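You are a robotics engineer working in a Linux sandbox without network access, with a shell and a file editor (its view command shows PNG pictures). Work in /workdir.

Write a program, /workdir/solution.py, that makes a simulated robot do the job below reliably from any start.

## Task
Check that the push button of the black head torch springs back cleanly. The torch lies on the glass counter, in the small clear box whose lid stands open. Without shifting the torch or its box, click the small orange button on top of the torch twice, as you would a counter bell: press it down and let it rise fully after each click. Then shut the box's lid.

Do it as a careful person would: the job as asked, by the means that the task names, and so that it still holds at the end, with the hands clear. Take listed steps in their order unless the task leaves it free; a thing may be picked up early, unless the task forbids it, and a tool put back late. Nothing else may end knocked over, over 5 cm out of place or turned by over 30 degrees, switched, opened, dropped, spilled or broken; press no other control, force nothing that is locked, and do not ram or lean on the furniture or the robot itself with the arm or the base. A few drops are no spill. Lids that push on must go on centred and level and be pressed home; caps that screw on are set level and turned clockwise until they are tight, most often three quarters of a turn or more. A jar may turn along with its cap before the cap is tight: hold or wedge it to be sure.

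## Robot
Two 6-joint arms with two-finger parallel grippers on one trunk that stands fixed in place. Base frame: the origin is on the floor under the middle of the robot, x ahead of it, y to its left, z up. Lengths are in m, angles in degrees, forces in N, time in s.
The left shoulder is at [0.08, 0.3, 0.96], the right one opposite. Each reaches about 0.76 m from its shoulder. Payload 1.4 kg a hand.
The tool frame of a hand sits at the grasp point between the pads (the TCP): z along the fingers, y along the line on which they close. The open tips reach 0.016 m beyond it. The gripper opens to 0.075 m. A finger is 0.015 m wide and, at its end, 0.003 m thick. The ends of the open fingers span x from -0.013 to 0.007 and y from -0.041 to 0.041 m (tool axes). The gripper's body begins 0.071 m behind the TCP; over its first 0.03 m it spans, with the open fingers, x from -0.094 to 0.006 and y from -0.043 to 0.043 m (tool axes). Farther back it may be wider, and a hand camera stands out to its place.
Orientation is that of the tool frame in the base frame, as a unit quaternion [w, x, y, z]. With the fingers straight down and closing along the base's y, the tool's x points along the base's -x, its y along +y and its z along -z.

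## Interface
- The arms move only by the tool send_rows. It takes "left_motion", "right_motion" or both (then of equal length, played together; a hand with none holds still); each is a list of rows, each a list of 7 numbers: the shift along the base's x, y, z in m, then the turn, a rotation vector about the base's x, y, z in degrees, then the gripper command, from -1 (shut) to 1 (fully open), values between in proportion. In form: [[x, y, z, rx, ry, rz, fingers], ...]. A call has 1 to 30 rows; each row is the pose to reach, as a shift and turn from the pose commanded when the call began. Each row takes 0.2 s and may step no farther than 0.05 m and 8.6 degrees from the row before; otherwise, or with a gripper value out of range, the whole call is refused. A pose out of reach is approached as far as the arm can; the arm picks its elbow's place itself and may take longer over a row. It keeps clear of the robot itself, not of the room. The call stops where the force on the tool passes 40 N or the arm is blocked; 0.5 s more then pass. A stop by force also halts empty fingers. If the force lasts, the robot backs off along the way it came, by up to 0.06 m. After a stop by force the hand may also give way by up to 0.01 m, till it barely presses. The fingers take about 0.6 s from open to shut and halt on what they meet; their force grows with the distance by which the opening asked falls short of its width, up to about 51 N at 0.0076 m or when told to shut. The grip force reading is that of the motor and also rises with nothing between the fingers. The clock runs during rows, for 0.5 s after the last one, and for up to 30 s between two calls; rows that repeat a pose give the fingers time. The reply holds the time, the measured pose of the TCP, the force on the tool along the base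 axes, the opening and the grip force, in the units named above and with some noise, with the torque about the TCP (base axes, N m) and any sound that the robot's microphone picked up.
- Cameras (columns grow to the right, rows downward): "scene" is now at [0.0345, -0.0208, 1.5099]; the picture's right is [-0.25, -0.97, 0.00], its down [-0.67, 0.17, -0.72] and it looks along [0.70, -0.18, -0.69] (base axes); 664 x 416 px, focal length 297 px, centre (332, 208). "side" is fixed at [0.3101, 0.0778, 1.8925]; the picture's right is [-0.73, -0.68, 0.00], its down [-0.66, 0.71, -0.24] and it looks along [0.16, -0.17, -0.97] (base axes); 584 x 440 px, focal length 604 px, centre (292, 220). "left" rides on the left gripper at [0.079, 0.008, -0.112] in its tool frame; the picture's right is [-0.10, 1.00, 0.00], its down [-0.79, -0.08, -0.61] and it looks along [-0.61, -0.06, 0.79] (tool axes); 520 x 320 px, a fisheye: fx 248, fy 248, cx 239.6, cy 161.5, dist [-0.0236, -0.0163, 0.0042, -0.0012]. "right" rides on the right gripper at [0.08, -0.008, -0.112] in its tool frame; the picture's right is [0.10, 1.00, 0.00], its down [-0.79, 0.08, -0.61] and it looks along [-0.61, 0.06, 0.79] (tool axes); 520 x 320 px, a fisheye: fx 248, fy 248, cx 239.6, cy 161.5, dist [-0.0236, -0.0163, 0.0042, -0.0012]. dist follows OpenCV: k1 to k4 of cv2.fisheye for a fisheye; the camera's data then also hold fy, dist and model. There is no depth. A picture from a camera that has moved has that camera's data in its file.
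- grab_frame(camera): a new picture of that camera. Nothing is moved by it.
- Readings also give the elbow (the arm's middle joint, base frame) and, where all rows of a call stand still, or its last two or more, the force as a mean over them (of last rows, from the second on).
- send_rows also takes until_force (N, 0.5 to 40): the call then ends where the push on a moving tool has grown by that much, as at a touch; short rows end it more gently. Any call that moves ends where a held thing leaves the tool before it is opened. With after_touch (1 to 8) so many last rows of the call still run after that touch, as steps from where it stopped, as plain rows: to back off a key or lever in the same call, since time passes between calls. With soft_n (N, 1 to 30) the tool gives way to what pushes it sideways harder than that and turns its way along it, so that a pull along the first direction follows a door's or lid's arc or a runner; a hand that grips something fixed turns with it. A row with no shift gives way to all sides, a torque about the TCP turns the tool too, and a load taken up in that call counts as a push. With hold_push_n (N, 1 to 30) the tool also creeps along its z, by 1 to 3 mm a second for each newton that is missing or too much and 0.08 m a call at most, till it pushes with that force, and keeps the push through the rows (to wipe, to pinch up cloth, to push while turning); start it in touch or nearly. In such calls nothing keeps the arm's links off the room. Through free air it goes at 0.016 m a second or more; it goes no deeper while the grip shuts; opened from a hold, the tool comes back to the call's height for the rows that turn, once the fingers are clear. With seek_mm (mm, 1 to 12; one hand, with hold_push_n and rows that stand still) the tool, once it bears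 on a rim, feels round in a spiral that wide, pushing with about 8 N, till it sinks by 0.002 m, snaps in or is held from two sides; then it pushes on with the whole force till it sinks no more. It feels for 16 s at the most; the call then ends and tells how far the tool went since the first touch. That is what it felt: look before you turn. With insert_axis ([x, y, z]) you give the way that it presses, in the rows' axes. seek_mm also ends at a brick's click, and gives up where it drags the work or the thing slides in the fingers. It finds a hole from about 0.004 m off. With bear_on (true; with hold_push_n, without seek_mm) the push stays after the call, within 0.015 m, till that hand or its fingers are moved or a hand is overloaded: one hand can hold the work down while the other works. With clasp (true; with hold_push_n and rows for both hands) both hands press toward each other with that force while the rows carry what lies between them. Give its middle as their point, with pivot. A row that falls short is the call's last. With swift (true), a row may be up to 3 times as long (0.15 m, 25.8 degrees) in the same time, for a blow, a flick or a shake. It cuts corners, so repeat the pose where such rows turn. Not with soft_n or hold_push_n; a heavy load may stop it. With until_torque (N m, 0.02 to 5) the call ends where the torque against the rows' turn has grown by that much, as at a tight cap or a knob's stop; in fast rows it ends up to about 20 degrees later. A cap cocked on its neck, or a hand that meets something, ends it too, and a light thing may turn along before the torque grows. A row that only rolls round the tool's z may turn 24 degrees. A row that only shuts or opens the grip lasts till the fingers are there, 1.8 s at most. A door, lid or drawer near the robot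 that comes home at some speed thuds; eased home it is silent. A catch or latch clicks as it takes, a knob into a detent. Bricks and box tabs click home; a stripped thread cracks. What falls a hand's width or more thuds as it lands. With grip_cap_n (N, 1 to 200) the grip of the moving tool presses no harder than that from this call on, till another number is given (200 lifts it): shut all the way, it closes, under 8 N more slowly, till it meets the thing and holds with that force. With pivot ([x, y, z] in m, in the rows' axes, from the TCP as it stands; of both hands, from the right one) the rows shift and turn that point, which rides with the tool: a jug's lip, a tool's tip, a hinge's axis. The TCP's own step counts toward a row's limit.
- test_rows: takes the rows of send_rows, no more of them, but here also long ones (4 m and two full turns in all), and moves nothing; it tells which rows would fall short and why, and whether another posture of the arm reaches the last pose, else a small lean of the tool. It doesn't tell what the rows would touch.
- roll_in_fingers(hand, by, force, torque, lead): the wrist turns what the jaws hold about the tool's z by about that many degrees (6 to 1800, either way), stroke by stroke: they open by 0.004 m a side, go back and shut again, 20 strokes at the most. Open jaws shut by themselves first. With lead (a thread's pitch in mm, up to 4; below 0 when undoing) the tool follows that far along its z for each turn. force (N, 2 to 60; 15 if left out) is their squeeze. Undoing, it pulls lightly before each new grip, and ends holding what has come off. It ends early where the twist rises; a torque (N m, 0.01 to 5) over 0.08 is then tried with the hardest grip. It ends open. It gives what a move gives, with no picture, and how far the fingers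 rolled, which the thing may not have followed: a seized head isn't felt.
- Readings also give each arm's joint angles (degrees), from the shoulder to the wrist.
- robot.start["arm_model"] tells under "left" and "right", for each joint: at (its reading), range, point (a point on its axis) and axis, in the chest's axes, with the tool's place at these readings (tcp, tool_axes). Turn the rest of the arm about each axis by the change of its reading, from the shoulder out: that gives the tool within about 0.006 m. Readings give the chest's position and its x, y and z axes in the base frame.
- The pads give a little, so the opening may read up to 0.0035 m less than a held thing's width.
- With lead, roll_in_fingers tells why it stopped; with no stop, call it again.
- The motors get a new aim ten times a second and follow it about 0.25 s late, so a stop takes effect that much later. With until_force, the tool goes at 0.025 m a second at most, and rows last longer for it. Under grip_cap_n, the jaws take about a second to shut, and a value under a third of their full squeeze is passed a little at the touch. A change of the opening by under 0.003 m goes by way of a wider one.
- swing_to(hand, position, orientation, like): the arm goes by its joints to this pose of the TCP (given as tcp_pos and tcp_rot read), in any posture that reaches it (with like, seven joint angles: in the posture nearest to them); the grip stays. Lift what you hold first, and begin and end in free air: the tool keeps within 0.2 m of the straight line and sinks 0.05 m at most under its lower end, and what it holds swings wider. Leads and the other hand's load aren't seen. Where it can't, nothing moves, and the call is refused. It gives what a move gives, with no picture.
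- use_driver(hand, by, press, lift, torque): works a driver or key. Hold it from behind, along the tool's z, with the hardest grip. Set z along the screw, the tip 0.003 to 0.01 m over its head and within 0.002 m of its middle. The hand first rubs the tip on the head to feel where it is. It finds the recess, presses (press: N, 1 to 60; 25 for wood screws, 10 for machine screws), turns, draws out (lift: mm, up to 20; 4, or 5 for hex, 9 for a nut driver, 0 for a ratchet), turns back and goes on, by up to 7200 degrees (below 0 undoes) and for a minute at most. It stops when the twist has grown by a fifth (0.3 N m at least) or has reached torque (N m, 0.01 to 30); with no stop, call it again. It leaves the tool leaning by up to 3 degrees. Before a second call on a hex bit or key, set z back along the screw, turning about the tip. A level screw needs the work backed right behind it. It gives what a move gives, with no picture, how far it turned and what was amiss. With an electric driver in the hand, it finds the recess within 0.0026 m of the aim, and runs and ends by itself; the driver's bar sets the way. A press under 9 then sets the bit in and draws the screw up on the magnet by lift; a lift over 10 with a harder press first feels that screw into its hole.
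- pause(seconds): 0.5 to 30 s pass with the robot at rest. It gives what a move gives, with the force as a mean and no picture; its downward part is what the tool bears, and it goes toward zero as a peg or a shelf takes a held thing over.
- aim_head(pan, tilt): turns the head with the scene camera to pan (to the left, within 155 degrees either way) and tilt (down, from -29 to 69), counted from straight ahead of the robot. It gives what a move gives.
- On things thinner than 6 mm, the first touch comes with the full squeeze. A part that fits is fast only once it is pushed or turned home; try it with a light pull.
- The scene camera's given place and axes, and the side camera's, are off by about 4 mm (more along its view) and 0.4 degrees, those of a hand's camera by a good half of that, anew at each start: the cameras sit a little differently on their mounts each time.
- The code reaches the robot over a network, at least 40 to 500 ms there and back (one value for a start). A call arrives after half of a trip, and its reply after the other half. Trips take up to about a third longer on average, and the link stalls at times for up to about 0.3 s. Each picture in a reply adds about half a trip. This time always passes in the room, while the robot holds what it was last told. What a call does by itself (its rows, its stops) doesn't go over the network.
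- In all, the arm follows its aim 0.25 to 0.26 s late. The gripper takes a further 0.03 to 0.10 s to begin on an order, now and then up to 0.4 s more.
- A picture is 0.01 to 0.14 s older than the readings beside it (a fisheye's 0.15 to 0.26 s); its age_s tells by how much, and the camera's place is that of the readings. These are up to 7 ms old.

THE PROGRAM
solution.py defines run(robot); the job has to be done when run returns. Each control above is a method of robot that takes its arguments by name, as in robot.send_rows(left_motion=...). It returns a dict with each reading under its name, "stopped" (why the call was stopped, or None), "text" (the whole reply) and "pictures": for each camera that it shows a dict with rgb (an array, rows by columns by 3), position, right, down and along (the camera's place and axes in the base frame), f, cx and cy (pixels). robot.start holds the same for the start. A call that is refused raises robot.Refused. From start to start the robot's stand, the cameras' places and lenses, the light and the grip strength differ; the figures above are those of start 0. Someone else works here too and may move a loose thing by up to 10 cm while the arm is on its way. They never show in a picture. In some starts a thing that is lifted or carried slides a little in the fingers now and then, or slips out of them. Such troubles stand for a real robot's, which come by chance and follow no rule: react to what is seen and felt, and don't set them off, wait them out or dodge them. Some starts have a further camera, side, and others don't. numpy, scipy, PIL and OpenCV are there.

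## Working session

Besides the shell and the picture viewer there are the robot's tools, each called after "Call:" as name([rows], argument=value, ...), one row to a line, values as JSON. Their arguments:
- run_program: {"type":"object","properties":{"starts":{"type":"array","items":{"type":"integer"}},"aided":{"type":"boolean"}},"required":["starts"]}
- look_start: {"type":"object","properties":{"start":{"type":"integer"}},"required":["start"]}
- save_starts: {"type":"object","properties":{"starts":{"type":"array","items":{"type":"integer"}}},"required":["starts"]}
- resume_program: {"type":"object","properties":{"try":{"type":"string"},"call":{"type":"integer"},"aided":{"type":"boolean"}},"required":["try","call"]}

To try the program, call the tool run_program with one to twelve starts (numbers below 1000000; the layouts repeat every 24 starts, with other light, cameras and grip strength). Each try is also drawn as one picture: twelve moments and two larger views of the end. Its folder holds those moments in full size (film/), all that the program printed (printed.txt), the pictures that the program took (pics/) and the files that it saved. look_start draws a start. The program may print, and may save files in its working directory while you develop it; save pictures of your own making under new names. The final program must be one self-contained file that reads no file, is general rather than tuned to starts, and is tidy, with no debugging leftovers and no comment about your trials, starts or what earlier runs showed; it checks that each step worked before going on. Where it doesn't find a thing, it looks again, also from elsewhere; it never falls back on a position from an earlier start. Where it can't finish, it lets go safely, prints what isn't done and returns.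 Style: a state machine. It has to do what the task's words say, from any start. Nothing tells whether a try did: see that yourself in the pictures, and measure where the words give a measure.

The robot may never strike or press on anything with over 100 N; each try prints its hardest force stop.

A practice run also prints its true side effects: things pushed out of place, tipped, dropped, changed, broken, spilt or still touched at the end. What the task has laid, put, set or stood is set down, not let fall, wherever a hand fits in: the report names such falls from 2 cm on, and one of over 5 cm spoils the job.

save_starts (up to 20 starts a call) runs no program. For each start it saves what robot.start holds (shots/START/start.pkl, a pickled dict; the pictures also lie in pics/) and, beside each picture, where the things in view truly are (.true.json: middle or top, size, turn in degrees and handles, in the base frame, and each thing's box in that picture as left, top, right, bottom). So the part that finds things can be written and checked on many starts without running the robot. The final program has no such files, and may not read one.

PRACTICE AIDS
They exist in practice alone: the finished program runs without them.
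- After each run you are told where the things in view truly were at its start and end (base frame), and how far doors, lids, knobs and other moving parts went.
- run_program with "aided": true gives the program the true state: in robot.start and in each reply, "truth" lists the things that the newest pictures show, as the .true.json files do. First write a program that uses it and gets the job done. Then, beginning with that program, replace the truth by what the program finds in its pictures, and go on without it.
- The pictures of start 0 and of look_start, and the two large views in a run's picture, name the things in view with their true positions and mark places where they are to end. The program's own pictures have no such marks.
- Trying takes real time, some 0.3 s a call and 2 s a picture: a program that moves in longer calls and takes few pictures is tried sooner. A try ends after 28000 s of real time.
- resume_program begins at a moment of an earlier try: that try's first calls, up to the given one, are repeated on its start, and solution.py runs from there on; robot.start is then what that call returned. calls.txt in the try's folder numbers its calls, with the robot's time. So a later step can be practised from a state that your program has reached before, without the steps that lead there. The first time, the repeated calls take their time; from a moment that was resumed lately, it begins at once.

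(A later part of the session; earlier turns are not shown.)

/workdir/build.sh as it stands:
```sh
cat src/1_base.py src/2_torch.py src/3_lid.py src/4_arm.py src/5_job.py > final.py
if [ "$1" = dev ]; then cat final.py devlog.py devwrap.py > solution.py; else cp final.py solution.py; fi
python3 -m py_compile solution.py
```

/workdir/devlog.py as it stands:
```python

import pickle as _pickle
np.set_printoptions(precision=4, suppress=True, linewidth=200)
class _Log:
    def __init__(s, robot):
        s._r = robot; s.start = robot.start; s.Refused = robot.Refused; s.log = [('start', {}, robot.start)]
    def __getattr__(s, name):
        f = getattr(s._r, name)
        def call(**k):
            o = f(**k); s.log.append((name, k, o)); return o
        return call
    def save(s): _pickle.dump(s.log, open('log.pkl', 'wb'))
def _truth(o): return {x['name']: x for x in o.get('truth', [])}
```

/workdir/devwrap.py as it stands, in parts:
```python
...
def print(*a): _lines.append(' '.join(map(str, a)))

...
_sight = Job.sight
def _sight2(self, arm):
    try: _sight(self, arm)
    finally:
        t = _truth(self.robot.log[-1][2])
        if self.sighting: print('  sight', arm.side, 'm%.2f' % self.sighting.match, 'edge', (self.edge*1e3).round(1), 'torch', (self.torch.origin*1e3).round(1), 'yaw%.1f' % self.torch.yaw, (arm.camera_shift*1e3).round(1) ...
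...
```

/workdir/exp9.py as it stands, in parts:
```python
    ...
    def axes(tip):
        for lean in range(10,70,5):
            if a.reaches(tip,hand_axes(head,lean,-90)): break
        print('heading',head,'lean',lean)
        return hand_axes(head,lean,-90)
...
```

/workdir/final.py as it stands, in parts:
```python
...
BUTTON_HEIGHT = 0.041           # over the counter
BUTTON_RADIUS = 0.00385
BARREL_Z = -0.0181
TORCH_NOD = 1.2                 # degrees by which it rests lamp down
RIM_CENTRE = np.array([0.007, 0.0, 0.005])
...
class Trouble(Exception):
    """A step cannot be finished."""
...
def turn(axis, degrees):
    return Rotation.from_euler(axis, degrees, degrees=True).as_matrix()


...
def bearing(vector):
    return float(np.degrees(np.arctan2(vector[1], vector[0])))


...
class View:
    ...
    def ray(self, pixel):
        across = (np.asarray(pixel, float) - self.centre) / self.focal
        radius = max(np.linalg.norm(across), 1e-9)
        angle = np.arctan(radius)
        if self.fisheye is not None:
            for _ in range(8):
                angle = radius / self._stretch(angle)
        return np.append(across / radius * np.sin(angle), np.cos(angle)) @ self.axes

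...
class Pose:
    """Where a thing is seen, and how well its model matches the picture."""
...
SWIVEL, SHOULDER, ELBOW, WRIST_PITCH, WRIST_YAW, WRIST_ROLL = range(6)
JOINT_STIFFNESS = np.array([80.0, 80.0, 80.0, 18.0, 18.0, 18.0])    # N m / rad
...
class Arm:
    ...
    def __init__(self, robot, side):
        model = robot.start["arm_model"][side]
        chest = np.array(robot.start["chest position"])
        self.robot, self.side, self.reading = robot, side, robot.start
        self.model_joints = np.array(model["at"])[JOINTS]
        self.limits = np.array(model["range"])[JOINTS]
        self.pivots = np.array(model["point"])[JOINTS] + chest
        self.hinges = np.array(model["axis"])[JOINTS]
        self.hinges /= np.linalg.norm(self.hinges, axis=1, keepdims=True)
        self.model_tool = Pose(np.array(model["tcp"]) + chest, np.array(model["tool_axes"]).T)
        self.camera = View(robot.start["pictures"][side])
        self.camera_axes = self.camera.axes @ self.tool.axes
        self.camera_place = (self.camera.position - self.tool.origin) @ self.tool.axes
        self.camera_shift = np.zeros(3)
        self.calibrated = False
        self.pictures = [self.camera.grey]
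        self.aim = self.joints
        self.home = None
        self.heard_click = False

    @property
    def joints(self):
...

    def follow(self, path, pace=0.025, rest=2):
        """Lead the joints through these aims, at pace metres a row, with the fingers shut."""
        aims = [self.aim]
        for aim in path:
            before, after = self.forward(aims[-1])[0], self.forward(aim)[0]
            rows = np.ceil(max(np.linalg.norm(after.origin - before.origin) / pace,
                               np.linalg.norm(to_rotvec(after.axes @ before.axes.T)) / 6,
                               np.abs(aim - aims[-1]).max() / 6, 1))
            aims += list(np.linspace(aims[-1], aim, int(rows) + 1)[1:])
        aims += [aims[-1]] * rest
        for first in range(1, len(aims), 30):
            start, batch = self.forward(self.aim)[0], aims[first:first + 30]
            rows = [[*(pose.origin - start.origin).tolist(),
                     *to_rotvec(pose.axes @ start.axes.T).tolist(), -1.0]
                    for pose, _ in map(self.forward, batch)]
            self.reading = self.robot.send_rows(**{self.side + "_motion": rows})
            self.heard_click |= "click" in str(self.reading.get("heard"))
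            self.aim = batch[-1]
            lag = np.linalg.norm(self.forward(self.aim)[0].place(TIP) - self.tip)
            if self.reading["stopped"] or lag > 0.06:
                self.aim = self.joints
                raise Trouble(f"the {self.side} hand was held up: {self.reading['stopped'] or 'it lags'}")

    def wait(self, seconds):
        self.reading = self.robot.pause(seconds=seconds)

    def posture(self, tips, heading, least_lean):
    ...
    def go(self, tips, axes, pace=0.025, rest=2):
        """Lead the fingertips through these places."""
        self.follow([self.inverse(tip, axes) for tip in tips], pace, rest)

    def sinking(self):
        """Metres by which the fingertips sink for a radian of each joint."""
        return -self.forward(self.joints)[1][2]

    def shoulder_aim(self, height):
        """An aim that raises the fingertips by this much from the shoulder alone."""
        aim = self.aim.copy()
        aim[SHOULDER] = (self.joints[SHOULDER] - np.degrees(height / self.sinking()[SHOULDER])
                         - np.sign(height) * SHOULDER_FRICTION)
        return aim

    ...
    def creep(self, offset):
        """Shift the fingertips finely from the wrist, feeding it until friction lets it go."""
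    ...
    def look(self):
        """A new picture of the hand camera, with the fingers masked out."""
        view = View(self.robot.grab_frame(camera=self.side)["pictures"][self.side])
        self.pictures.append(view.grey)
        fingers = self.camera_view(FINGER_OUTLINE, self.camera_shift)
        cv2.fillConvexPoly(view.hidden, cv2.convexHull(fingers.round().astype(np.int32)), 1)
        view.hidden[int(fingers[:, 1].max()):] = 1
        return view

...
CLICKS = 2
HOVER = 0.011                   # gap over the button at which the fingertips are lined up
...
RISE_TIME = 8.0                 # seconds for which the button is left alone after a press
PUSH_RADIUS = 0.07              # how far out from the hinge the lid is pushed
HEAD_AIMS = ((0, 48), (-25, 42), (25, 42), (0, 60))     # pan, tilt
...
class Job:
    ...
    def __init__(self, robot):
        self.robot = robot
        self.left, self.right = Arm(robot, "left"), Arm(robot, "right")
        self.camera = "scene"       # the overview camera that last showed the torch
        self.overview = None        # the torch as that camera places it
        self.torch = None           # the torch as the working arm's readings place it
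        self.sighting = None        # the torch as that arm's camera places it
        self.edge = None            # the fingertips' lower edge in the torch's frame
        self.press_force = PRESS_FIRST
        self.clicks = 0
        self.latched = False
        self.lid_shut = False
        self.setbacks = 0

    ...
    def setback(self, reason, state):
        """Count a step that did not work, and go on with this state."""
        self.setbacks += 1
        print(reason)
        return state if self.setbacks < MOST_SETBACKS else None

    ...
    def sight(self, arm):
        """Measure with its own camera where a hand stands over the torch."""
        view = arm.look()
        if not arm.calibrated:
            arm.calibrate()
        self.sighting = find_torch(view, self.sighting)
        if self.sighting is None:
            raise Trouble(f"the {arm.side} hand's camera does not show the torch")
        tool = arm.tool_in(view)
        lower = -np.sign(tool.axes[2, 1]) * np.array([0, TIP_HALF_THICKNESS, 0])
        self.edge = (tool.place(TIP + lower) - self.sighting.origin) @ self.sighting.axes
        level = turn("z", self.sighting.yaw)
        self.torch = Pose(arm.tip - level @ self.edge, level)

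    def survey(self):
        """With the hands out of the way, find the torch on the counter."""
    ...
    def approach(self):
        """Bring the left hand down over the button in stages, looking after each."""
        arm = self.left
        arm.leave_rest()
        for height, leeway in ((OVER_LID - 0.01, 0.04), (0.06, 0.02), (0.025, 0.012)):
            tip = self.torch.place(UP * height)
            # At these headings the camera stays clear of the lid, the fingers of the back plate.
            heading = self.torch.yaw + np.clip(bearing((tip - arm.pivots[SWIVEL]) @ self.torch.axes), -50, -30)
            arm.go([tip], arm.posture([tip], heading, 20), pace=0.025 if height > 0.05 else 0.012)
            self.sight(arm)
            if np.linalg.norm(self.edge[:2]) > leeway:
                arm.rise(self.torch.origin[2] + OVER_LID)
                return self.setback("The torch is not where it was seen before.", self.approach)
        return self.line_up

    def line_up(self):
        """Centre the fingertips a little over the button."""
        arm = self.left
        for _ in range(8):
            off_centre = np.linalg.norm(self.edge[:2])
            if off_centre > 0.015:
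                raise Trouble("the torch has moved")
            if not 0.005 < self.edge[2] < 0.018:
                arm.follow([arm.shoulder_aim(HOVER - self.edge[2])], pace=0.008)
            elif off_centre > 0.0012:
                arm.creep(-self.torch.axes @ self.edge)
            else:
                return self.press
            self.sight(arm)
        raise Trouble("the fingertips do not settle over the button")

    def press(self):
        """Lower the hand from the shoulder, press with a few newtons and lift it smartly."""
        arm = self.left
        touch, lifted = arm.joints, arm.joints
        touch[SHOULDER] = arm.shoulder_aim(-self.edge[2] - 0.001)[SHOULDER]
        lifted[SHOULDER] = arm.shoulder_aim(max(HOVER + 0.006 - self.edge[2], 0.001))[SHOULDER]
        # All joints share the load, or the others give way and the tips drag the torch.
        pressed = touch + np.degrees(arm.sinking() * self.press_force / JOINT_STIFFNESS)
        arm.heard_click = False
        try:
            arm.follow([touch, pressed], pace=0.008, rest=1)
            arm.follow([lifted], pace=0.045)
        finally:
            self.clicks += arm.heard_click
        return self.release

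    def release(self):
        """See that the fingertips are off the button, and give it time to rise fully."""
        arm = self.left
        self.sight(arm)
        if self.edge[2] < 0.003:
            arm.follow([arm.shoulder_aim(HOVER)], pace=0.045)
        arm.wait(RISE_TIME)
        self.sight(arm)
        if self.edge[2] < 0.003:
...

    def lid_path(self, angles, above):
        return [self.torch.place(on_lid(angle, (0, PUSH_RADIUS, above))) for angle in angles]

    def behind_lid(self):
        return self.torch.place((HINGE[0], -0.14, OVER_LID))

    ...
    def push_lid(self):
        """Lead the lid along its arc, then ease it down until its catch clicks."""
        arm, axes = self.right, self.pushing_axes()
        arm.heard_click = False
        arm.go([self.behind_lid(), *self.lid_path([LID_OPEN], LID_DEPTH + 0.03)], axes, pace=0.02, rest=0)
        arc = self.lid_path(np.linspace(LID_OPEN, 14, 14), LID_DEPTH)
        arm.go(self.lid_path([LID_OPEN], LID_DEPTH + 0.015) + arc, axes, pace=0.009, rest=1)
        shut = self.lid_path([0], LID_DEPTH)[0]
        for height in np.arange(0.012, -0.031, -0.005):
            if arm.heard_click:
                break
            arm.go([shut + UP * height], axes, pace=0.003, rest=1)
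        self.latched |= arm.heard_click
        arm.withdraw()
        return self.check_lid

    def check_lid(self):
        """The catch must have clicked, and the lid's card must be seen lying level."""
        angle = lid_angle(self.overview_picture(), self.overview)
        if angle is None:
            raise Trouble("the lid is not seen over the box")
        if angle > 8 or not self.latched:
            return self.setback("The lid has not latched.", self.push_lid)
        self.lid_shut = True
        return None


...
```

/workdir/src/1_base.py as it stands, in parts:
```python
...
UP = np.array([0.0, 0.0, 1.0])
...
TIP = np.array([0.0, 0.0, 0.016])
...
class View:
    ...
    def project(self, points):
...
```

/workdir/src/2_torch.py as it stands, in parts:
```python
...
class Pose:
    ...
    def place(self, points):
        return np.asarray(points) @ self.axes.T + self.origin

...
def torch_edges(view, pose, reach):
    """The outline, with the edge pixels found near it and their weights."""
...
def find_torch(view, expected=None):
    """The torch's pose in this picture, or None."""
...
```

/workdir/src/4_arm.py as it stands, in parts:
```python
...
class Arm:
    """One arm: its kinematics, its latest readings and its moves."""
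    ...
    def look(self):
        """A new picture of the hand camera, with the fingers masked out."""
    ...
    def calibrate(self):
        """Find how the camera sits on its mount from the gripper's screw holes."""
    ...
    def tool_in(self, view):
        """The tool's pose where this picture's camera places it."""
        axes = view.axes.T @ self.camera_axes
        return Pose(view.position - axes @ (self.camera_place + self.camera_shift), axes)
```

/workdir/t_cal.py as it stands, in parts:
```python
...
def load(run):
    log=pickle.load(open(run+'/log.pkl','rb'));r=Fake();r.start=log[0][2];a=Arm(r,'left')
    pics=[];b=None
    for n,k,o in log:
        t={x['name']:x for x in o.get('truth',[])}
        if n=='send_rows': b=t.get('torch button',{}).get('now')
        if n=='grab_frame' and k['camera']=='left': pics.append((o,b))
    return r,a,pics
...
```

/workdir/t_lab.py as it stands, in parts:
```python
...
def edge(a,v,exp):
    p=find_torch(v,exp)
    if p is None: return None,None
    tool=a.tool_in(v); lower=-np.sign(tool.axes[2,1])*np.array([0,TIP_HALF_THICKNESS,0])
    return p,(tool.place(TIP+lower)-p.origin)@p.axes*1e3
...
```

```bash
cd /workdir; for s in 6 30 4 25 2 16; do grep -h '^TAP' runs/029_start$s/log.txt | sed "s/^TAP/s$s/" ; done | sort -k2,2 -s | cut -c1-86 | tee v/t029.txt; awk '{k=$2; n[k]++; d[k]+=$(NF-2); } END{for(k in n) print k,n[k]}' v/t029.txt >/dev/null
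```

```text
s6 0 btn 0.0015 off -1.0 0.1 gap 11 land -2.8 -0.1 lag [2.1 0.  2.5] drag 0.5 0.1 [0.5
s6 0 btn 0.0015 off -0.5 0.7 gap 8 land 0.4 1.0 lag [1.6 0.9 2.2] drag 2.2 0.3 [0.6, 0
s30 0 btn 0.0015 off 0.2 -0.7 gap 13 land 1.5 -0.8 lag [1.3 1.5 1.9] drag 1.7 -0.4 [0.
s30 0 btn 0.0015 off -0.2 0.0 gap 17 land -1.4 0.3 lag [2.  0.4 2.3] drag 1.0 0.0 [0.6
s4 0 btn 0.0015 off -0.7 0.0 gap 15 land -2.7 0.2 lag [2.  0.4 1.9] drag 0.1 -0.3 [0.5
s4 0 btn 0.0015 off -1.1 -0.0 gap 12 land -3.0 1.7 lag [2.1 0.  2.3] drag 0.2 0.4 [0.5
s25 0 btn 0.0015 off 0.1 0.6 gap 13 land 0.1 1.6 lag [1.5 0.6 2.3] drag 1.4 -0.1 [0.59
s25 0 btn 0.0015 off -0.1 -0.2 gap 10 land 0.3 -1.1 lag [1.5 1.  2.1] drag 0.1 -1.5 [0
s2 0 btn 0.0015 off 0.4 0.3 gap 16 land -0.6 0.9 lag [1.9 0.3 1.5] drag 0.4 0.4 [0.544
s2 0 btn 0.0015 off 0.6 0.5 gap 9 land -1.2 0.0 lag [1.6 0.8 1. ] drag 0.0 -0.6 [0.544
s16 0 btn 0.0015 off -0.6 -0.0 gap 19 land -2.1 0.3 lag [1.5 1.  0.8] drag 0.1 0.0 [0.
s16 0 btn 0.0015 off -1.0 0.1 gap 17 land -2.2 -0.1 lag [1.9 0.1 1.6] drag -0.1 -0.3 [
s6 1 btn 0.0015 off 0.2 0.1 gap 17 land -2.0 -0.2 lag [2.  0.6 2.4] drag 1.1 -0.0 [0.5
s6 1 btn 0.0015 off 0.1 0.2 gap 9 land -1.2 1.2 lag [1.5 1.4 2. ] drag 1.1 -0.5 [0.602
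s30 1 btn 0.0015 off -0.4 0.3 gap 10 land -1.4 1.3 lag [1.2 1.6 1.8] drag 0.0 0.1 [0.5
s30 1 btn 0.0015 off -1.0 -0.2 gap 10 land -2.9 0.7 lag [1.8 0.7 2.4] drag 0.7 -0.9 [0
s4 1 btn 0.0015 off -0.1 1.0 gap 14 land -1.7 2.4 lag [1.9 0.5 2.5] drag 0.6 0.7 [0.59
s4 1 btn 0.0015 off -0.1 0.6 gap 19 land -1.5 0.9 lag [1.6 1.  2.3] drag 0.2 0.1 [0.59
s25 1 btn 0.0015 off -0.1 0.3 gap 16 land -1.4 1.6 lag [1.7 0.6 2.6] drag -0.2 -0.8 [0
s25 1 btn 0.0015 off 0.1 -0.8 gap 7 land 0.4 -1.0 lag [1.6 0.9 2.6] drag -0.1 -0.4 [0.
s2 1 btn 0.0015 off -1.0 0.5 gap 19 land -2.7 0.4 lag [ 1.9 -0.1  2.1] drag -0.1 0.2 [
s2 1 btn 0.0015 off -0.0 0.4 gap 18 land -1.1 0.9 lag [1.4 0.9 1.5] drag 0.1 0.9 [0.54
s16 1 btn 0.0015 off -0.8 0.1 gap 16 land -2.4 0.7 lag [1.7 0.5 1.6] drag -0.1 1.2 [0.
s16 1 btn 0.0015 off -0.8 0.3 gap 13 land -1.8 0.7 lag [1.6 0.8 1.5] drag 0.3 -0.0 [0.
s6 2 btn 0.0015 off -1.1 -0.2 gap 11 land -2.4 1.1 lag [1.4 0.7 1.6] drag 1.0 0.2 [0.5
s6 2 btn 0.0015 off -0.5 0.2 gap 12 land -1.0 0.4 lag [ 1.8 -0.2  2.6] drag 0.5 1.5 [0
s30 2 btn 0.0015 off -0.6 -0.0 gap 14 land -2.7 -0.2 lag [ 2.  -0.4  2.4] drag -0.0 -0
s30 2 btn 0.0015 off 0.3 -0.2 gap 17 land -0.4 0.3 lag [1.3 0.8 1.9] drag -0.2 0.8 [0.
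s4 2 btn 0.0015 off -0.1 0.5 gap 18 land -2.0 1.2 lag [1.6 0.4 1.9] drag 0.1 0.1 [0.59
s4 2 btn 0.0015 off 0.6 0.4 gap 15 land -0.2 1.1 lag [1.3 1.  1.6] drag 1.4 0.1 [0.598
s25 2 btn 0.0015 off -0.1 -0.3 gap 10 land -2.9 0.1 lag [ 1.8 -0.1  2. ] drag -0.0 1.4
s25 2 btn 0.0015 off -0.1 -0.2 gap 10 land -0.0 -0.6 lag [1.3 0.9 1.9] drag -0.7 1.6 [
s2 2 btn 0.0015 off -0.1 0.2 gap 17 land -0.5 -0.0 lag [1.3 0.5 1.6] drag 0.1 -0.2 [0.
s2 2 btn 0.0014 off -0.7 -0.1 gap 17 land -2.2 0.1 lag [1.5 0.3 1.5] drag 0.1 0.2 [0.5
s16 2 btn 0.0015 off -0.2 -0.0 gap 12 land -2.5 0.9 lag [ 1.8 -0.2  1.4] drag -0.2 0.3
s16 2 btn 0.0015 off -0.7 0.3 gap 14 land -1.5 0.6 lag [1.1 1.1 0.8] drag -0.1 -0.5 [0
s6 3 btn 0.0015 off 0.1 1.0 gap 9 land 0.7 0.9 lag [1.6 1.1 2. ] drag 1.6 -0.1 [0.595,
s6 3 btn 0.0015 off 0.5 0.1 gap 16 land 0.4 0.5 lag [1.9 0.7 2.2] drag 1.0 -0.5 [0.601
s30 3 btn 0.0015 off -0.2 0.2 gap 14 land 0.7 0.3 lag [1.8 0.5 2.5] drag 1.2 0.8 [0.59
s30 3 btn 0.0015 off -0.8 -0.3 gap 14 land 0.9 -1.1 lag [1.7 0.4 2.9] drag 2.4 -0.7 [0
s4 3 btn 0.0015 off 0.1 0.4 gap 18 land -0.1 0.5 lag [1.7 0.6 2.2] drag 0.9 0.2 [0.595
s4 3 btn 0.0015 off 0.4 0.6 gap 18 land 0.2 1.2 lag [1.8 0.6 2.3] drag 0.4 -0.5 [0.598
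s25 3 btn 0.0015 off 0.8 -0.5 gap 15 land 0.3 -0.0 lag [1.6 0.9 1.9] drag 0.5 -0.1 [0.
s25 3 btn 0.0015 off 0.9 -0.6 gap 13 land 1.3 -0.7 lag [2.  0.2 2.7] drag 0.9 1.1 [0.5
s2 3 btn 0.0015 off -0.2 0.2 gap 17 land -1.2 1.0 lag [1.7 0.5 1.4] drag 0.4 0.0 [0.54
s2 3 btn 0.0015 off 0.1 0.4 gap 18 land -0.4 0.7 lag [1.7 0.5 1.7] drag -0.3 -0.2 [0.5
s16 3 btn 0.0015 off -1.1 0.3 gap 16 land -1.8 0.8 lag [1.6 0.7 1.2] drag 0.1 -0.4 [0.
s16 3 btn 0.0015 off -0.8 0.1 gap 15 land -1.3 -0.3 lag [1.4 1.2 0.8] drag 0.4 -0.4 [0
s6 4 btn 0.0015 off -0.4 0.1 gap 9 land -0.6 1.4 lag [1.6 1.5 2. ] drag 1.3 -0.3 [0.59
s6 4 btn 0.0015 off -0.3 0.5 gap 12 land -1.5 1.7 lag [2.3 0.2 2.8] drag -0.0 -0.4 [0.
s30 4 btn 0.0015 off -0.0 0.4 gap 8 land 0.2 1.0 lag [1.7 1.  2.3] drag 0.7 0.0 [0.595
s30 4 btn 0.0015 off 0.4 -0.3 gap 11 land 0.4 -1.0 lag [1.8 0.8 2.4] drag 1.9 -0.2 [0.
s4 4 btn 0.0015 off 0.4 0.2 gap 16 land -0.0 0.8 lag [2.  0.4 2.6] drag 1.2 0.3 [0.596
s4 4 btn 0.0015 off -0.5 0.6 gap 13 land -1.4 0.7 lag [1.9 0.5 2.5] drag 0.5 -0.2 [0.5
s25 4 btn 0.0015 off 0.3 -0.3 gap 19 land -0.2 -1.0 lag [1.8 0.6 2.5] drag 0.1 -1.0 [0
s25 4 btn 0.0015 off -0.4 0.8 gap 15 land -0.7 -0.1 lag [1.5 1.3 1.9] drag 0.7 -1.3 [0
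s2 4 btn 0.0015 off -0.8 0.3 gap 13 land -1.1 1.0 lag [1.6 0.8 1.6] drag -0.0 0.1 [0.5
s2 4 btn 0.0015 off -1.0 0.2 gap 13 land -1.2 0.9 lag [1.6 0.9 1.5] drag 0.2 -0.3 [0.5
s16 4 btn 0.0015 off -0.4 0.4 gap 20 land -1.5 0.5 lag [1.6 1.  1.1] drag 0.6 -0.0 [0.
s16 4 btn 0.0015 off -0.3 0.2 gap 14 land -1.4 0.8 lag [1.4 1.6 0.7] drag 0.1 1.0 [0.4
```

```bash
cd /workdir; cat > t_sink.py <<'E'
import pickle,sys,glob,time
exec(open('src/1_base.py').read()+open('src/2_torch.py').read()+open('src/4_arm.py').read())
np.set_printoptions(precision=1,suppress=True,linewidth=200)
def sink(view,pose):
    points,normals,on_button,found,weights=torch_edges(view,pose,2.5)
    pixels=view.project(pose.place(points))
    per_mm=((view.project(pose.place(points-UP*1e-3))-pixels)*normals).sum(axis=1)
    w=weights*on_button*per_mm
    return w@((found-pixels)*normals).sum(axis=1)/max(w@per_mm,1e-6), w@per_mm
class Fake:
    def grab_frame(s,camera): return s.o
for run in sys.argv[1:]:
    log=pickle.load(open(run+'/log.pkl','rb'));r=Fake();r.start=log[0][2];a=Arm(r,'left');p=None;out=[]
    for i,(n,k,o) in enumerate(log):
        if n=='grab_frame' and k['camera']=='left':
            r.o=o;v=a.look()
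            if not a.calibrated:a.calibrate()
            p=find_torch(v,p)
            if p is None: continue
            tool=a.tool_in(v); edge=(tool.place(TIP)-p.origin)@p.axes
            if edge[2]<.025:
                s,w=sink(v,p)
                out.append('%.1f'%s)
    print(run[5:],' '.join(out))
E
python3 t_sink.py runs/026_* runs/029_start30 runs/029_start25 runs/029_start2 runs/028_start3
```

```text
026_start0 0.0 -1.5 0.1 -0.0 -0.0 0.0 -0.0 0.3 0.0 0.1
026_start1 0.5 0.4 -0.3 0.2 -0.8 -2.3 -4.8 0.2 0.1 0.2
026_start13 0.1 0.0 0.1 -0.1 0.0 0.1 0.1 0.0
026_start16 0.1 0.1 0.3 0.6 0.2
026_start2 0.1 0.2 0.1 0.2 0.1 0.0 0.2 0.4
026_start4 0.1 0.3 0.0 -18.8 0.2 0.2 0.1 0.2 0.4 -11.5 0.2
026_start6 0.1 0.0 0.0 -25.1 -15.0 0.0 -0.0 0.1 0.0 0.0
026_start9 -0.1 -14.6 -0.1 0.1 0.1 0.1
029_start30 -0.0 -0.0 -0.0 0.0 -0.0 -0.0 -0.0 -0.0 -0.0 -0.1 -0.0 0.0 -0.0 -0.1 -0.0 -0.1 -0.1 -0.2 -0.0 0.0 -0.2 -0.1
029_start25 -0.1 -0.0 -0.1 -0.0 -0.0 -0.1 -0.0 -0.1 0.0 0.0 0.2 -0.3 -0.1 -0.0 -0.1 -0.0 -0.5 -0.0 -0.0
029_start2 0.1 0.1 0.2 0.7 0.2 0.3 0.2 0.2 0.3 0.3 0.2 0.1 0.2 0.1 0.1 0.2 0.2 0.4 0.2 0.2
028_start3 -0.1 -0.1 -0.1 -0.1 -0.1 -0.1 -17.4 -0.1 -0.1 -0.1 -0.1 -0.1 -0.2 -0.0 -0.1 -0.1 -0.2 -0.1
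```

```bash
cd /workdir; python3 - <<'E'
s=open('src/2_torch.py').read()
s=s.rstrip('\n')+'''


def button_has_risen(view, pose):
    """Whether the button is seen standing as far out of the torch as it does at rest."""
    points, normals, on_button, found, weights = torch_edges(view, pose, 2.5)
    raised, sunk = (view.project(pose.place(points - UP * depth)) for depth in (0, BUTTON_TRAVEL))
    stroke, seen = (((pixels - raised) * normals).sum(axis=1) for pixels in (sunk, found))
    weights = weights * on_button * stroke
    return abs(weights @ seen) < 0.6 * (weights @ stroke)


'''
open('src/2_torch.py','w').write(s)
s=open('src/1_base.py').read()
s=s.replace('BUTTON_RADIUS = 0.00385\n','BUTTON_RADIUS = 0.00385\nBUTTON_TRAVEL = 0.0015\n')
open('src/1_base.py','w').write(s)

s=open('src/4_arm.py').read()
s=s.replace('''        self.heard_click = False

''','''        self.clicks = 0             # clicks heard while this arm was at work

''')
s=s.replace('''            self.reading = self.robot.send_rows(**{self.side + "_motion": rows})
            self.heard_click |= "click" in str(self.reading.get("heard"))
''','''            self.note(self.robot.send_rows(**{self.side + "_motion": rows}))
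''')
s=s.replace('''    def wait(self, seconds):
        self.reading = self.robot.pause(seconds=seconds)
''','''    def wait(self, seconds):
        self.note(self.robot.pause(seconds=seconds))
''')
s=s.replace('''    def follow(self''','''    def note(self, reading):
        self.reading = reading
        self.clicks += "click" in str(reading.get("heard"))

    def follow(self''')
s=s.replace('''        for _ in range(8):
            levers''','''        for _ in range(4):
            levers''')
s=s.replace('''        """A new picture of the hand camera, with the fingers masked out."""
''','''        """A new picture of the hand camera once it is at rest, with the fingers masked out."""
        self.wait(0.5)
''')
open('src/4_arm.py','w').write(s)

s=open('src/5_job.py').read()
a=s.index('    def line_up(self):'); b=s.index('    def lid_path(self')
new='''    def line_up(self):
        """Centre the fingertips a little over the button."""
        arm = self.left
        for _ in range(12):
            if arm.clicks > self.clicks:
                return self.release
            if np.linalg.norm(self.edge[:2]) > 0.015:
                raise Trouble("the torch has moved")
            ahead = turn("z", bearing(arm.tool.axes[:, 2]))[:, 0]
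            miss = self.torch.axes @ self.edge - ahead * PRESS_PULL_BACK
            if not HOVER_LEAST < self.edge[2] < HOVER_MOST:
                arm.follow([arm.shoulder_aim(HOVER - self.edge[2])], pace=0.008)
            elif np.linalg.norm(miss[:2]) > 0.0012:
                arm.creep(-miss)
            else:
                return self.press
            self.sight(arm)
        raise Trouble("the fingertips do not settle over the button")

    def press(self):
        """Lower the hand from the shoulder, press with a few newtons and lift it smartly."""
        arm = self.left
        touch, lifted = arm.joints, arm.joints
        touch[SHOULDER] = arm.shoulder_aim(-self.edge[2] - 0.001)[SHOULDER]
        lifted[SHOULDER] = arm.shoulder_aim(HOVER_MOST + 0.001 - self.edge[2])[SHOULDER]
        pressed = touch + np.degrees(arm.sinking() * self.press_force * PRESS_SHARES / JOINT_STIFFNESS)
        arm.follow([touch, pressed], pace=0.008, rest=1)
        arm.follow([lifted], pace=0.045)
        return self.release

    def release(self):
        """Leave the button alone until it is seen fully up; only then does its click count."""
        arm = self.left
        for _ in range(3):
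            arm.wait(RISE_TIME)
            view = self.sight(arm)
            if self.edge[2] > HOVER_LEAST and button_has_risen(view, self.sighting):
                break
            arm.follow([arm.shoulder_aim(0.01)], pace=0.045)
        else:
            raise Trouble("the button is not seen to rise")
        if arm.clicks == self.clicks:
            self.press_force = min(self.press_force + 1, PRESS_MOST)
            return self.setback("The button did not click.", self.line_up)
        self.clicks = arm.clicks
        return self.line_up if self.clicks < CLICKS else self.survey

'''
s=s[:a]+new+s[b:]
a=s.index('HOVER = '); b=s.index('PUSH_RADIUS =')
s=s[:a]+'''HOVER_LEAST, HOVER, HOVER_MOST = 0.007, 0.013, 0.02     # gaps at which the tips are lined up
PRESS_FIRST, PRESS_MOST = 2.8, 6.0                      # N
# A leaning wrist gives under load, so it leads; else the tips would shove the torch along.
PRESS_SHARES = np.array([1, 1, 1, 2.1, 2.1, 1])
PRESS_PULL_BACK = 0.0007        # by which that draws the tips back before they land
RISE_TIME = 8.0                 # seconds for which the button is left alone after a press
'''+s[b:]
s=s.replace('''        self.clicks = 0
        self.latched = False
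''','''        self.clicks = 0             # clicks after which the button was seen to rise
''')
s=s.replace('''        self.torch = Pose(arm.tip - level @ self.edge, level)
''','''        self.torch = Pose(arm.tip - level @ self.edge, level)
        return view
''')
s=s.replace('''        arm.heard_click = False
        arm.go([self.behind_lid(), *self''','''        arm.go([self.behind_lid(), *self''')
s=s.replace("            if arm.heard_click:\n                break\n            arm.go([shut","            if arm.clicks:\n                break\n            arm.go([shut")
s=s.replace("        self.latched |= arm.heard_click\n","")
s=s.replace("if angle > 8 or not self.latched:","if angle > 8 or not self.right.clicks:")
s=s.replace('''                return self.setback("The torch is not where it was seen before.", self.approach)
''','''                return self.setback("The torch is not where it was seen before.", self.approach)
        if not arm.calibrated:
            raise Trouble("the left hand's camera does not show where it sits on the gripper")
''')
open('src/5_job.py','w').write(s)
s=open('devwrap.py').read()
s=s.replace("    try: _sight(self, arm)\n","    try: return _sight(self, arm)\n")
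open('devwrap.py','w').write(s)
E
sh build.sh dev; sed -n '/the job$/,$p' final.py
```

```text
# ---------------------------------------------------------------- the job

CLICKS = 2
HOVER_LEAST, HOVER, HOVER_MOST = 0.007, 0.013, 0.02     # gaps at which the tips are lined up
PRESS_FIRST, PRESS_MOST = 2.8, 6.0                      # N
# A leaning wrist gives under load, so it leads; else the tips would shove the torch along.
PRESS_SHARES = np.array([1, 1, 1, 2.1, 2.1, 1])
PRESS_PULL_BACK = 0.0007        # by which that draws the tips back before they land
RISE_TIME = 8.0                 # seconds for which the button is left alone after a press
PUSH_RADIUS = 0.07              # how far out from the hinge the lid is pushed
HEAD_AIMS = ((0, 48), (-25, 42), (25, 42), (0, 60))     # pan, tilt
MOST_SETBACKS = 8


class Job:
    """The state machine: each state is a method that returns the next one, or None at the end."""

    def __init__(self, robot):
        self.robot = robot
        self.left, self.right = Arm(robot, "left"), Arm(robot, "right")
        self.camera = "scene"       # the overview camera that last showed the torch
        self.overview = None        # the torch as that camera places it
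        self.torch = None           # the torch as the working arm's readings place it
        self.sighting = None        # the torch as that arm's camera places it
        self.edge = None            # the fingertips' lower edge in the torch's frame
        self.press_force = PRESS_FIRST
        self.clicks = 0             # clicks after which the button was seen to rise
        self.lid_shut = False
        self.setbacks = 0

    def run(self):
        state = self.survey
        while state is not None:
            try:
                state = state()
            except (Trouble, self.robot.Refused) as trouble:
                print(f"{state.__name__}: {trouble}")
                self.setbacks += 1
                state = self.survey if self.setbacks < MOST_SETBACKS else None
        self.finish()

    def finish(self):
        """Take the hands clear and tell what is left undone."""
        for arm in (self.left, self.right):
            try:
                arm.withdraw()
            except (Trouble, self.robot.Refused) as trouble:
                print(f"Not done: the {arm.side} hand is not clear ({trouble}).")
        if self.clicks != CLICKS:
            print(f"Not done: the button was clicked {self.clicks} times, not {CLICKS}.")
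        if not self.lid_shut:
            print("Not done: the lid is not shut.")
        elif self.clicks == CLICKS:
            print("Done: the button was clicked twice and the lid is shut.")

    def setback(self, reason, state):
        """Count a step that did not work, and go on with this state."""
        self.setbacks += 1
        print(reason)
        return state if self.setbacks < MOST_SETBACKS else None

    def overview_picture(self):
        return View(self.robot.grab_frame(camera=self.camera)["pictures"][self.camera])

    def overview_pictures(self):
        """Pictures of the counter from one outlook after another."""
        yield self.overview_picture()
        self.camera = "scene"
        for pan, tilt in HEAD_AIMS:
            self.robot.aim_head(pan=pan, tilt=tilt)
            yield self.overview_picture()
        if "side" in self.robot.start["pictures"]:
            self.camera = "side"
            yield self.overview_picture()

    def sight(self, arm):
        """Measure with its own camera where a hand stands over the torch."""
        view = arm.look()
        if not arm.calibrated:
            arm.calibrate()
        self.sighting = find_torch(view, self.sighting)
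        if self.sighting is None:
            raise Trouble(f"the {arm.side} hand's camera does not show the torch")
        tool = arm.tool_in(view)
        lower = -np.sign(tool.axes[2, 1]) * np.array([0, TIP_HALF_THICKNESS, 0])
        self.edge = (tool.place(TIP + lower) - self.sighting.origin) @ self.sighting.axes
        level = turn("z", self.sighting.yaw)
        self.torch = Pose(arm.tip - level @ self.edge, level)
        return view

    def survey(self):
        """With the hands out of the way, find the torch on the counter."""
        self.left.withdraw()
        self.right.withdraw()
        self.overview = next(filter(None, map(find_torch, self.overview_pictures())), None)
        if self.overview is None:
            raise Trouble("no camera shows the torch")
        self.torch, self.sighting = self.overview, None
        return self.approach if self.clicks < CLICKS else self.reach_lid

    def approach(self):
        """Bring the left hand down over the button in stages, looking after each."""
        arm = self.left
        arm.leave_rest()
        for height, leeway in ((OVER_LID - 0.01, 0.04), (0.06, 0.02), (0.025, 0.012)):
            tip = self.torch.place(UP * height)
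            # At these headings the camera stays clear of the lid, the fingers of the back plate.
            heading = self.torch.yaw + np.clip(bearing((tip - arm.pivots[SWIVEL]) @ self.torch.axes), -50, -30)
            arm.go([tip], arm.posture([tip], heading, 20), pace=0.025 if height > 0.05 else 0.012)
            self.sight(arm)
            if np.linalg.norm(self.edge[:2]) > leeway:
                arm.rise(self.torch.origin[2] + OVER_LID)
                return self.setback("The torch is not where it was seen before.", self.approach)
        if not arm.calibrated:
            raise Trouble("the left hand's camera does not show where it sits on the gripper")
        return self.line_up

    def line_up(self):
        """Centre the fingertips a little over the button."""
        arm = self.left
        for _ in range(12):
            if arm.clicks > self.clicks:
                return self.release
            if np.linalg.norm(self.edge[:2]) > 0.015:
                raise Trouble("the torch has moved")
            ahead = turn("z", bearing(arm.tool.axes[:, 2]))[:, 0]
            miss = self.torch.axes @ self.edge - ahead * PRESS_PULL_BACK
            if not HOVER_LEAST < self.edge[2] < HOVER_MOST:
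                arm.follow([arm.shoulder_aim(HOVER - self.edge[2])], pace=0.008)
            elif np.linalg.norm(miss[:2]) > 0.0012:
                arm.creep(-miss)
            else:
                return self.press
            self.sight(arm)
        raise Trouble("the fingertips do not settle over the button")

    def press(self):
        """Lower the hand from the shoulder, press with a few newtons and lift it smartly."""
        arm = self.left
        touch, lifted = arm.joints, arm.joints
        touch[SHOULDER] = arm.shoulder_aim(-self.edge[2] - 0.001)[SHOULDER]
        lifted[SHOULDER] = arm.shoulder_aim(HOVER_MOST + 0.001 - self.edge[2])[SHOULDER]
        pressed = touch + np.degrees(arm.sinking() * self.press_force * PRESS_SHARES / JOINT_STIFFNESS)
        arm.follow([touch, pressed], pace=0.008, rest=1)
        arm.follow([lifted], pace=0.045)
        return self.release

    def release(self):
        """Leave the button alone until it is seen fully up; only then does its click count."""
        arm = self.left
        for _ in range(3):
            arm.wait(RISE_TIME)
            view = self.sight(arm)
            if self.edge[2] > HOVER_LEAST and button_has_risen(view, self.sighting):
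                break
            arm.follow([arm.shoulder_aim(0.01)], pace=0.045)
        else:
            raise Trouble("the button is not seen to rise")
        if arm.clicks == self.clicks:
            self.press_force = min(self.press_force + 1, PRESS_MOST)
            return self.setback("The button did not click.", self.line_up)
        self.clicks = arm.clicks
        return self.line_up if self.clicks < CLICKS else self.survey

    def lid_path(self, angles, above):
        return [self.torch.place(on_lid(angle, (0, PUSH_RADIUS, above))) for angle in angles]

    def behind_lid(self):
        return self.torch.place((HINGE[0], -0.14, OVER_LID))

    def pushing_axes(self):
        """Hand axes that lean away from the open lid, so that only the fingertips touch it."""
        tips = [self.torch.place(UP * OVER_LID), self.behind_lid(), *self.lid_path((LID_OPEN, 50, 0), 0)]
        return self.right.posture(tips, self.torch.yaw + 45, 50)

    def reach_lid(self):
        """Sight the torch from the right hand, and make sure from behind the lid that it is still there."""
        arm, axes = self.right, self.pushing_axes()
        arm.leave_rest()
        arm.go([self.behind_lid() + UP * 0.01, self.torch.place(UP * (OVER_LID + 0.01))], axes)
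        self.sight(arm)
        arm.go([self.behind_lid()], axes)
        now = find_torch(self.overview_picture(), self.overview)
        if now is None or np.linalg.norm(now.origin - self.overview.origin) > 0.008:
            raise Trouble("the box is no longer seen in its place")
        return self.push_lid

    def push_lid(self):
        """Lead the lid along its arc, then ease it down until its catch clicks."""
        arm, axes = self.right, self.pushing_axes()
        arm.go([self.behind_lid(), *self.lid_path([LID_OPEN], LID_DEPTH + 0.03)], axes, pace=0.02, rest=0)
        arc = self.lid_path(np.linspace(LID_OPEN, 14, 14), LID_DEPTH)
        arm.go(self.lid_path([LID_OPEN], LID_DEPTH + 0.015) + arc, axes, pace=0.009, rest=1)
        shut = self.lid_path([0], LID_DEPTH)[0]
        for height in np.arange(0.012, -0.031, -0.005):
            if arm.clicks:
                break
            arm.go([shut + UP * height], axes, pace=0.003, rest=1)
        arm.withdraw()
        return self.check_lid

    def check_lid(self):
        """The catch must have clicked, and the lid's card must be seen lying level."""
        angle = lid_angle(self.overview_picture(), self.overview)
        if angle is None:
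            raise Trouble("the lid is not seen over the box")
        if angle > 8 or not self.right.clicks:
            return self.setback("The lid has not latched.", self.push_lid)
        self.lid_shut = True
        return None


def run(robot):
    Job(robot).run()
```

```bash
cd /workdir; sed -i 's/PRESS_FIRST, PRESS_MOST = 2.8, 6.0 /PRESS_FIRST, PRESS_MOST = 2.8, 5.0 /' src/5_job.py; sh build.sh dev; cat > summ2.py <<'E'
import sys,glob,re
for run in sorted(sum([glob.glob('runs/%s_*'%a) for a in sys.argv[1:]],[]),key=lambda r:int(r.split('start')[1])):
    L=open(run+'/log.txt').read().split('\n')
    st=''.join({'SURVEY':'S','APPROACH':'A','LINE_UP':'L','PRESS':'P','RELEASE':'R','REACH_LID':'H','PUSH_LID':'U','CHECK_LID':'C'}.get(l,'.' if l.startswith('  sight') else '') for l in L)
    m=[float(x) for x in re.findall(r'sight \w+ m(\S+)','\n'.join(L))]
    gaps=[float(x) for x in re.findall(r'sight left m\S+ edge \[ *\S+ +\S+ +(\S+) *\]','\n'.join(L))]
    print(run[5:],st,'minmatch %.2f'%min(m),'mingap %.1f'%min(gaps),'clicks',sum('click ' in l for l in L if 'move' in l),[l for l in L if l and not l.startswith(' ') and not l.isupper() and not l.startswith('Done')])
E
```

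```text
(no output)
```

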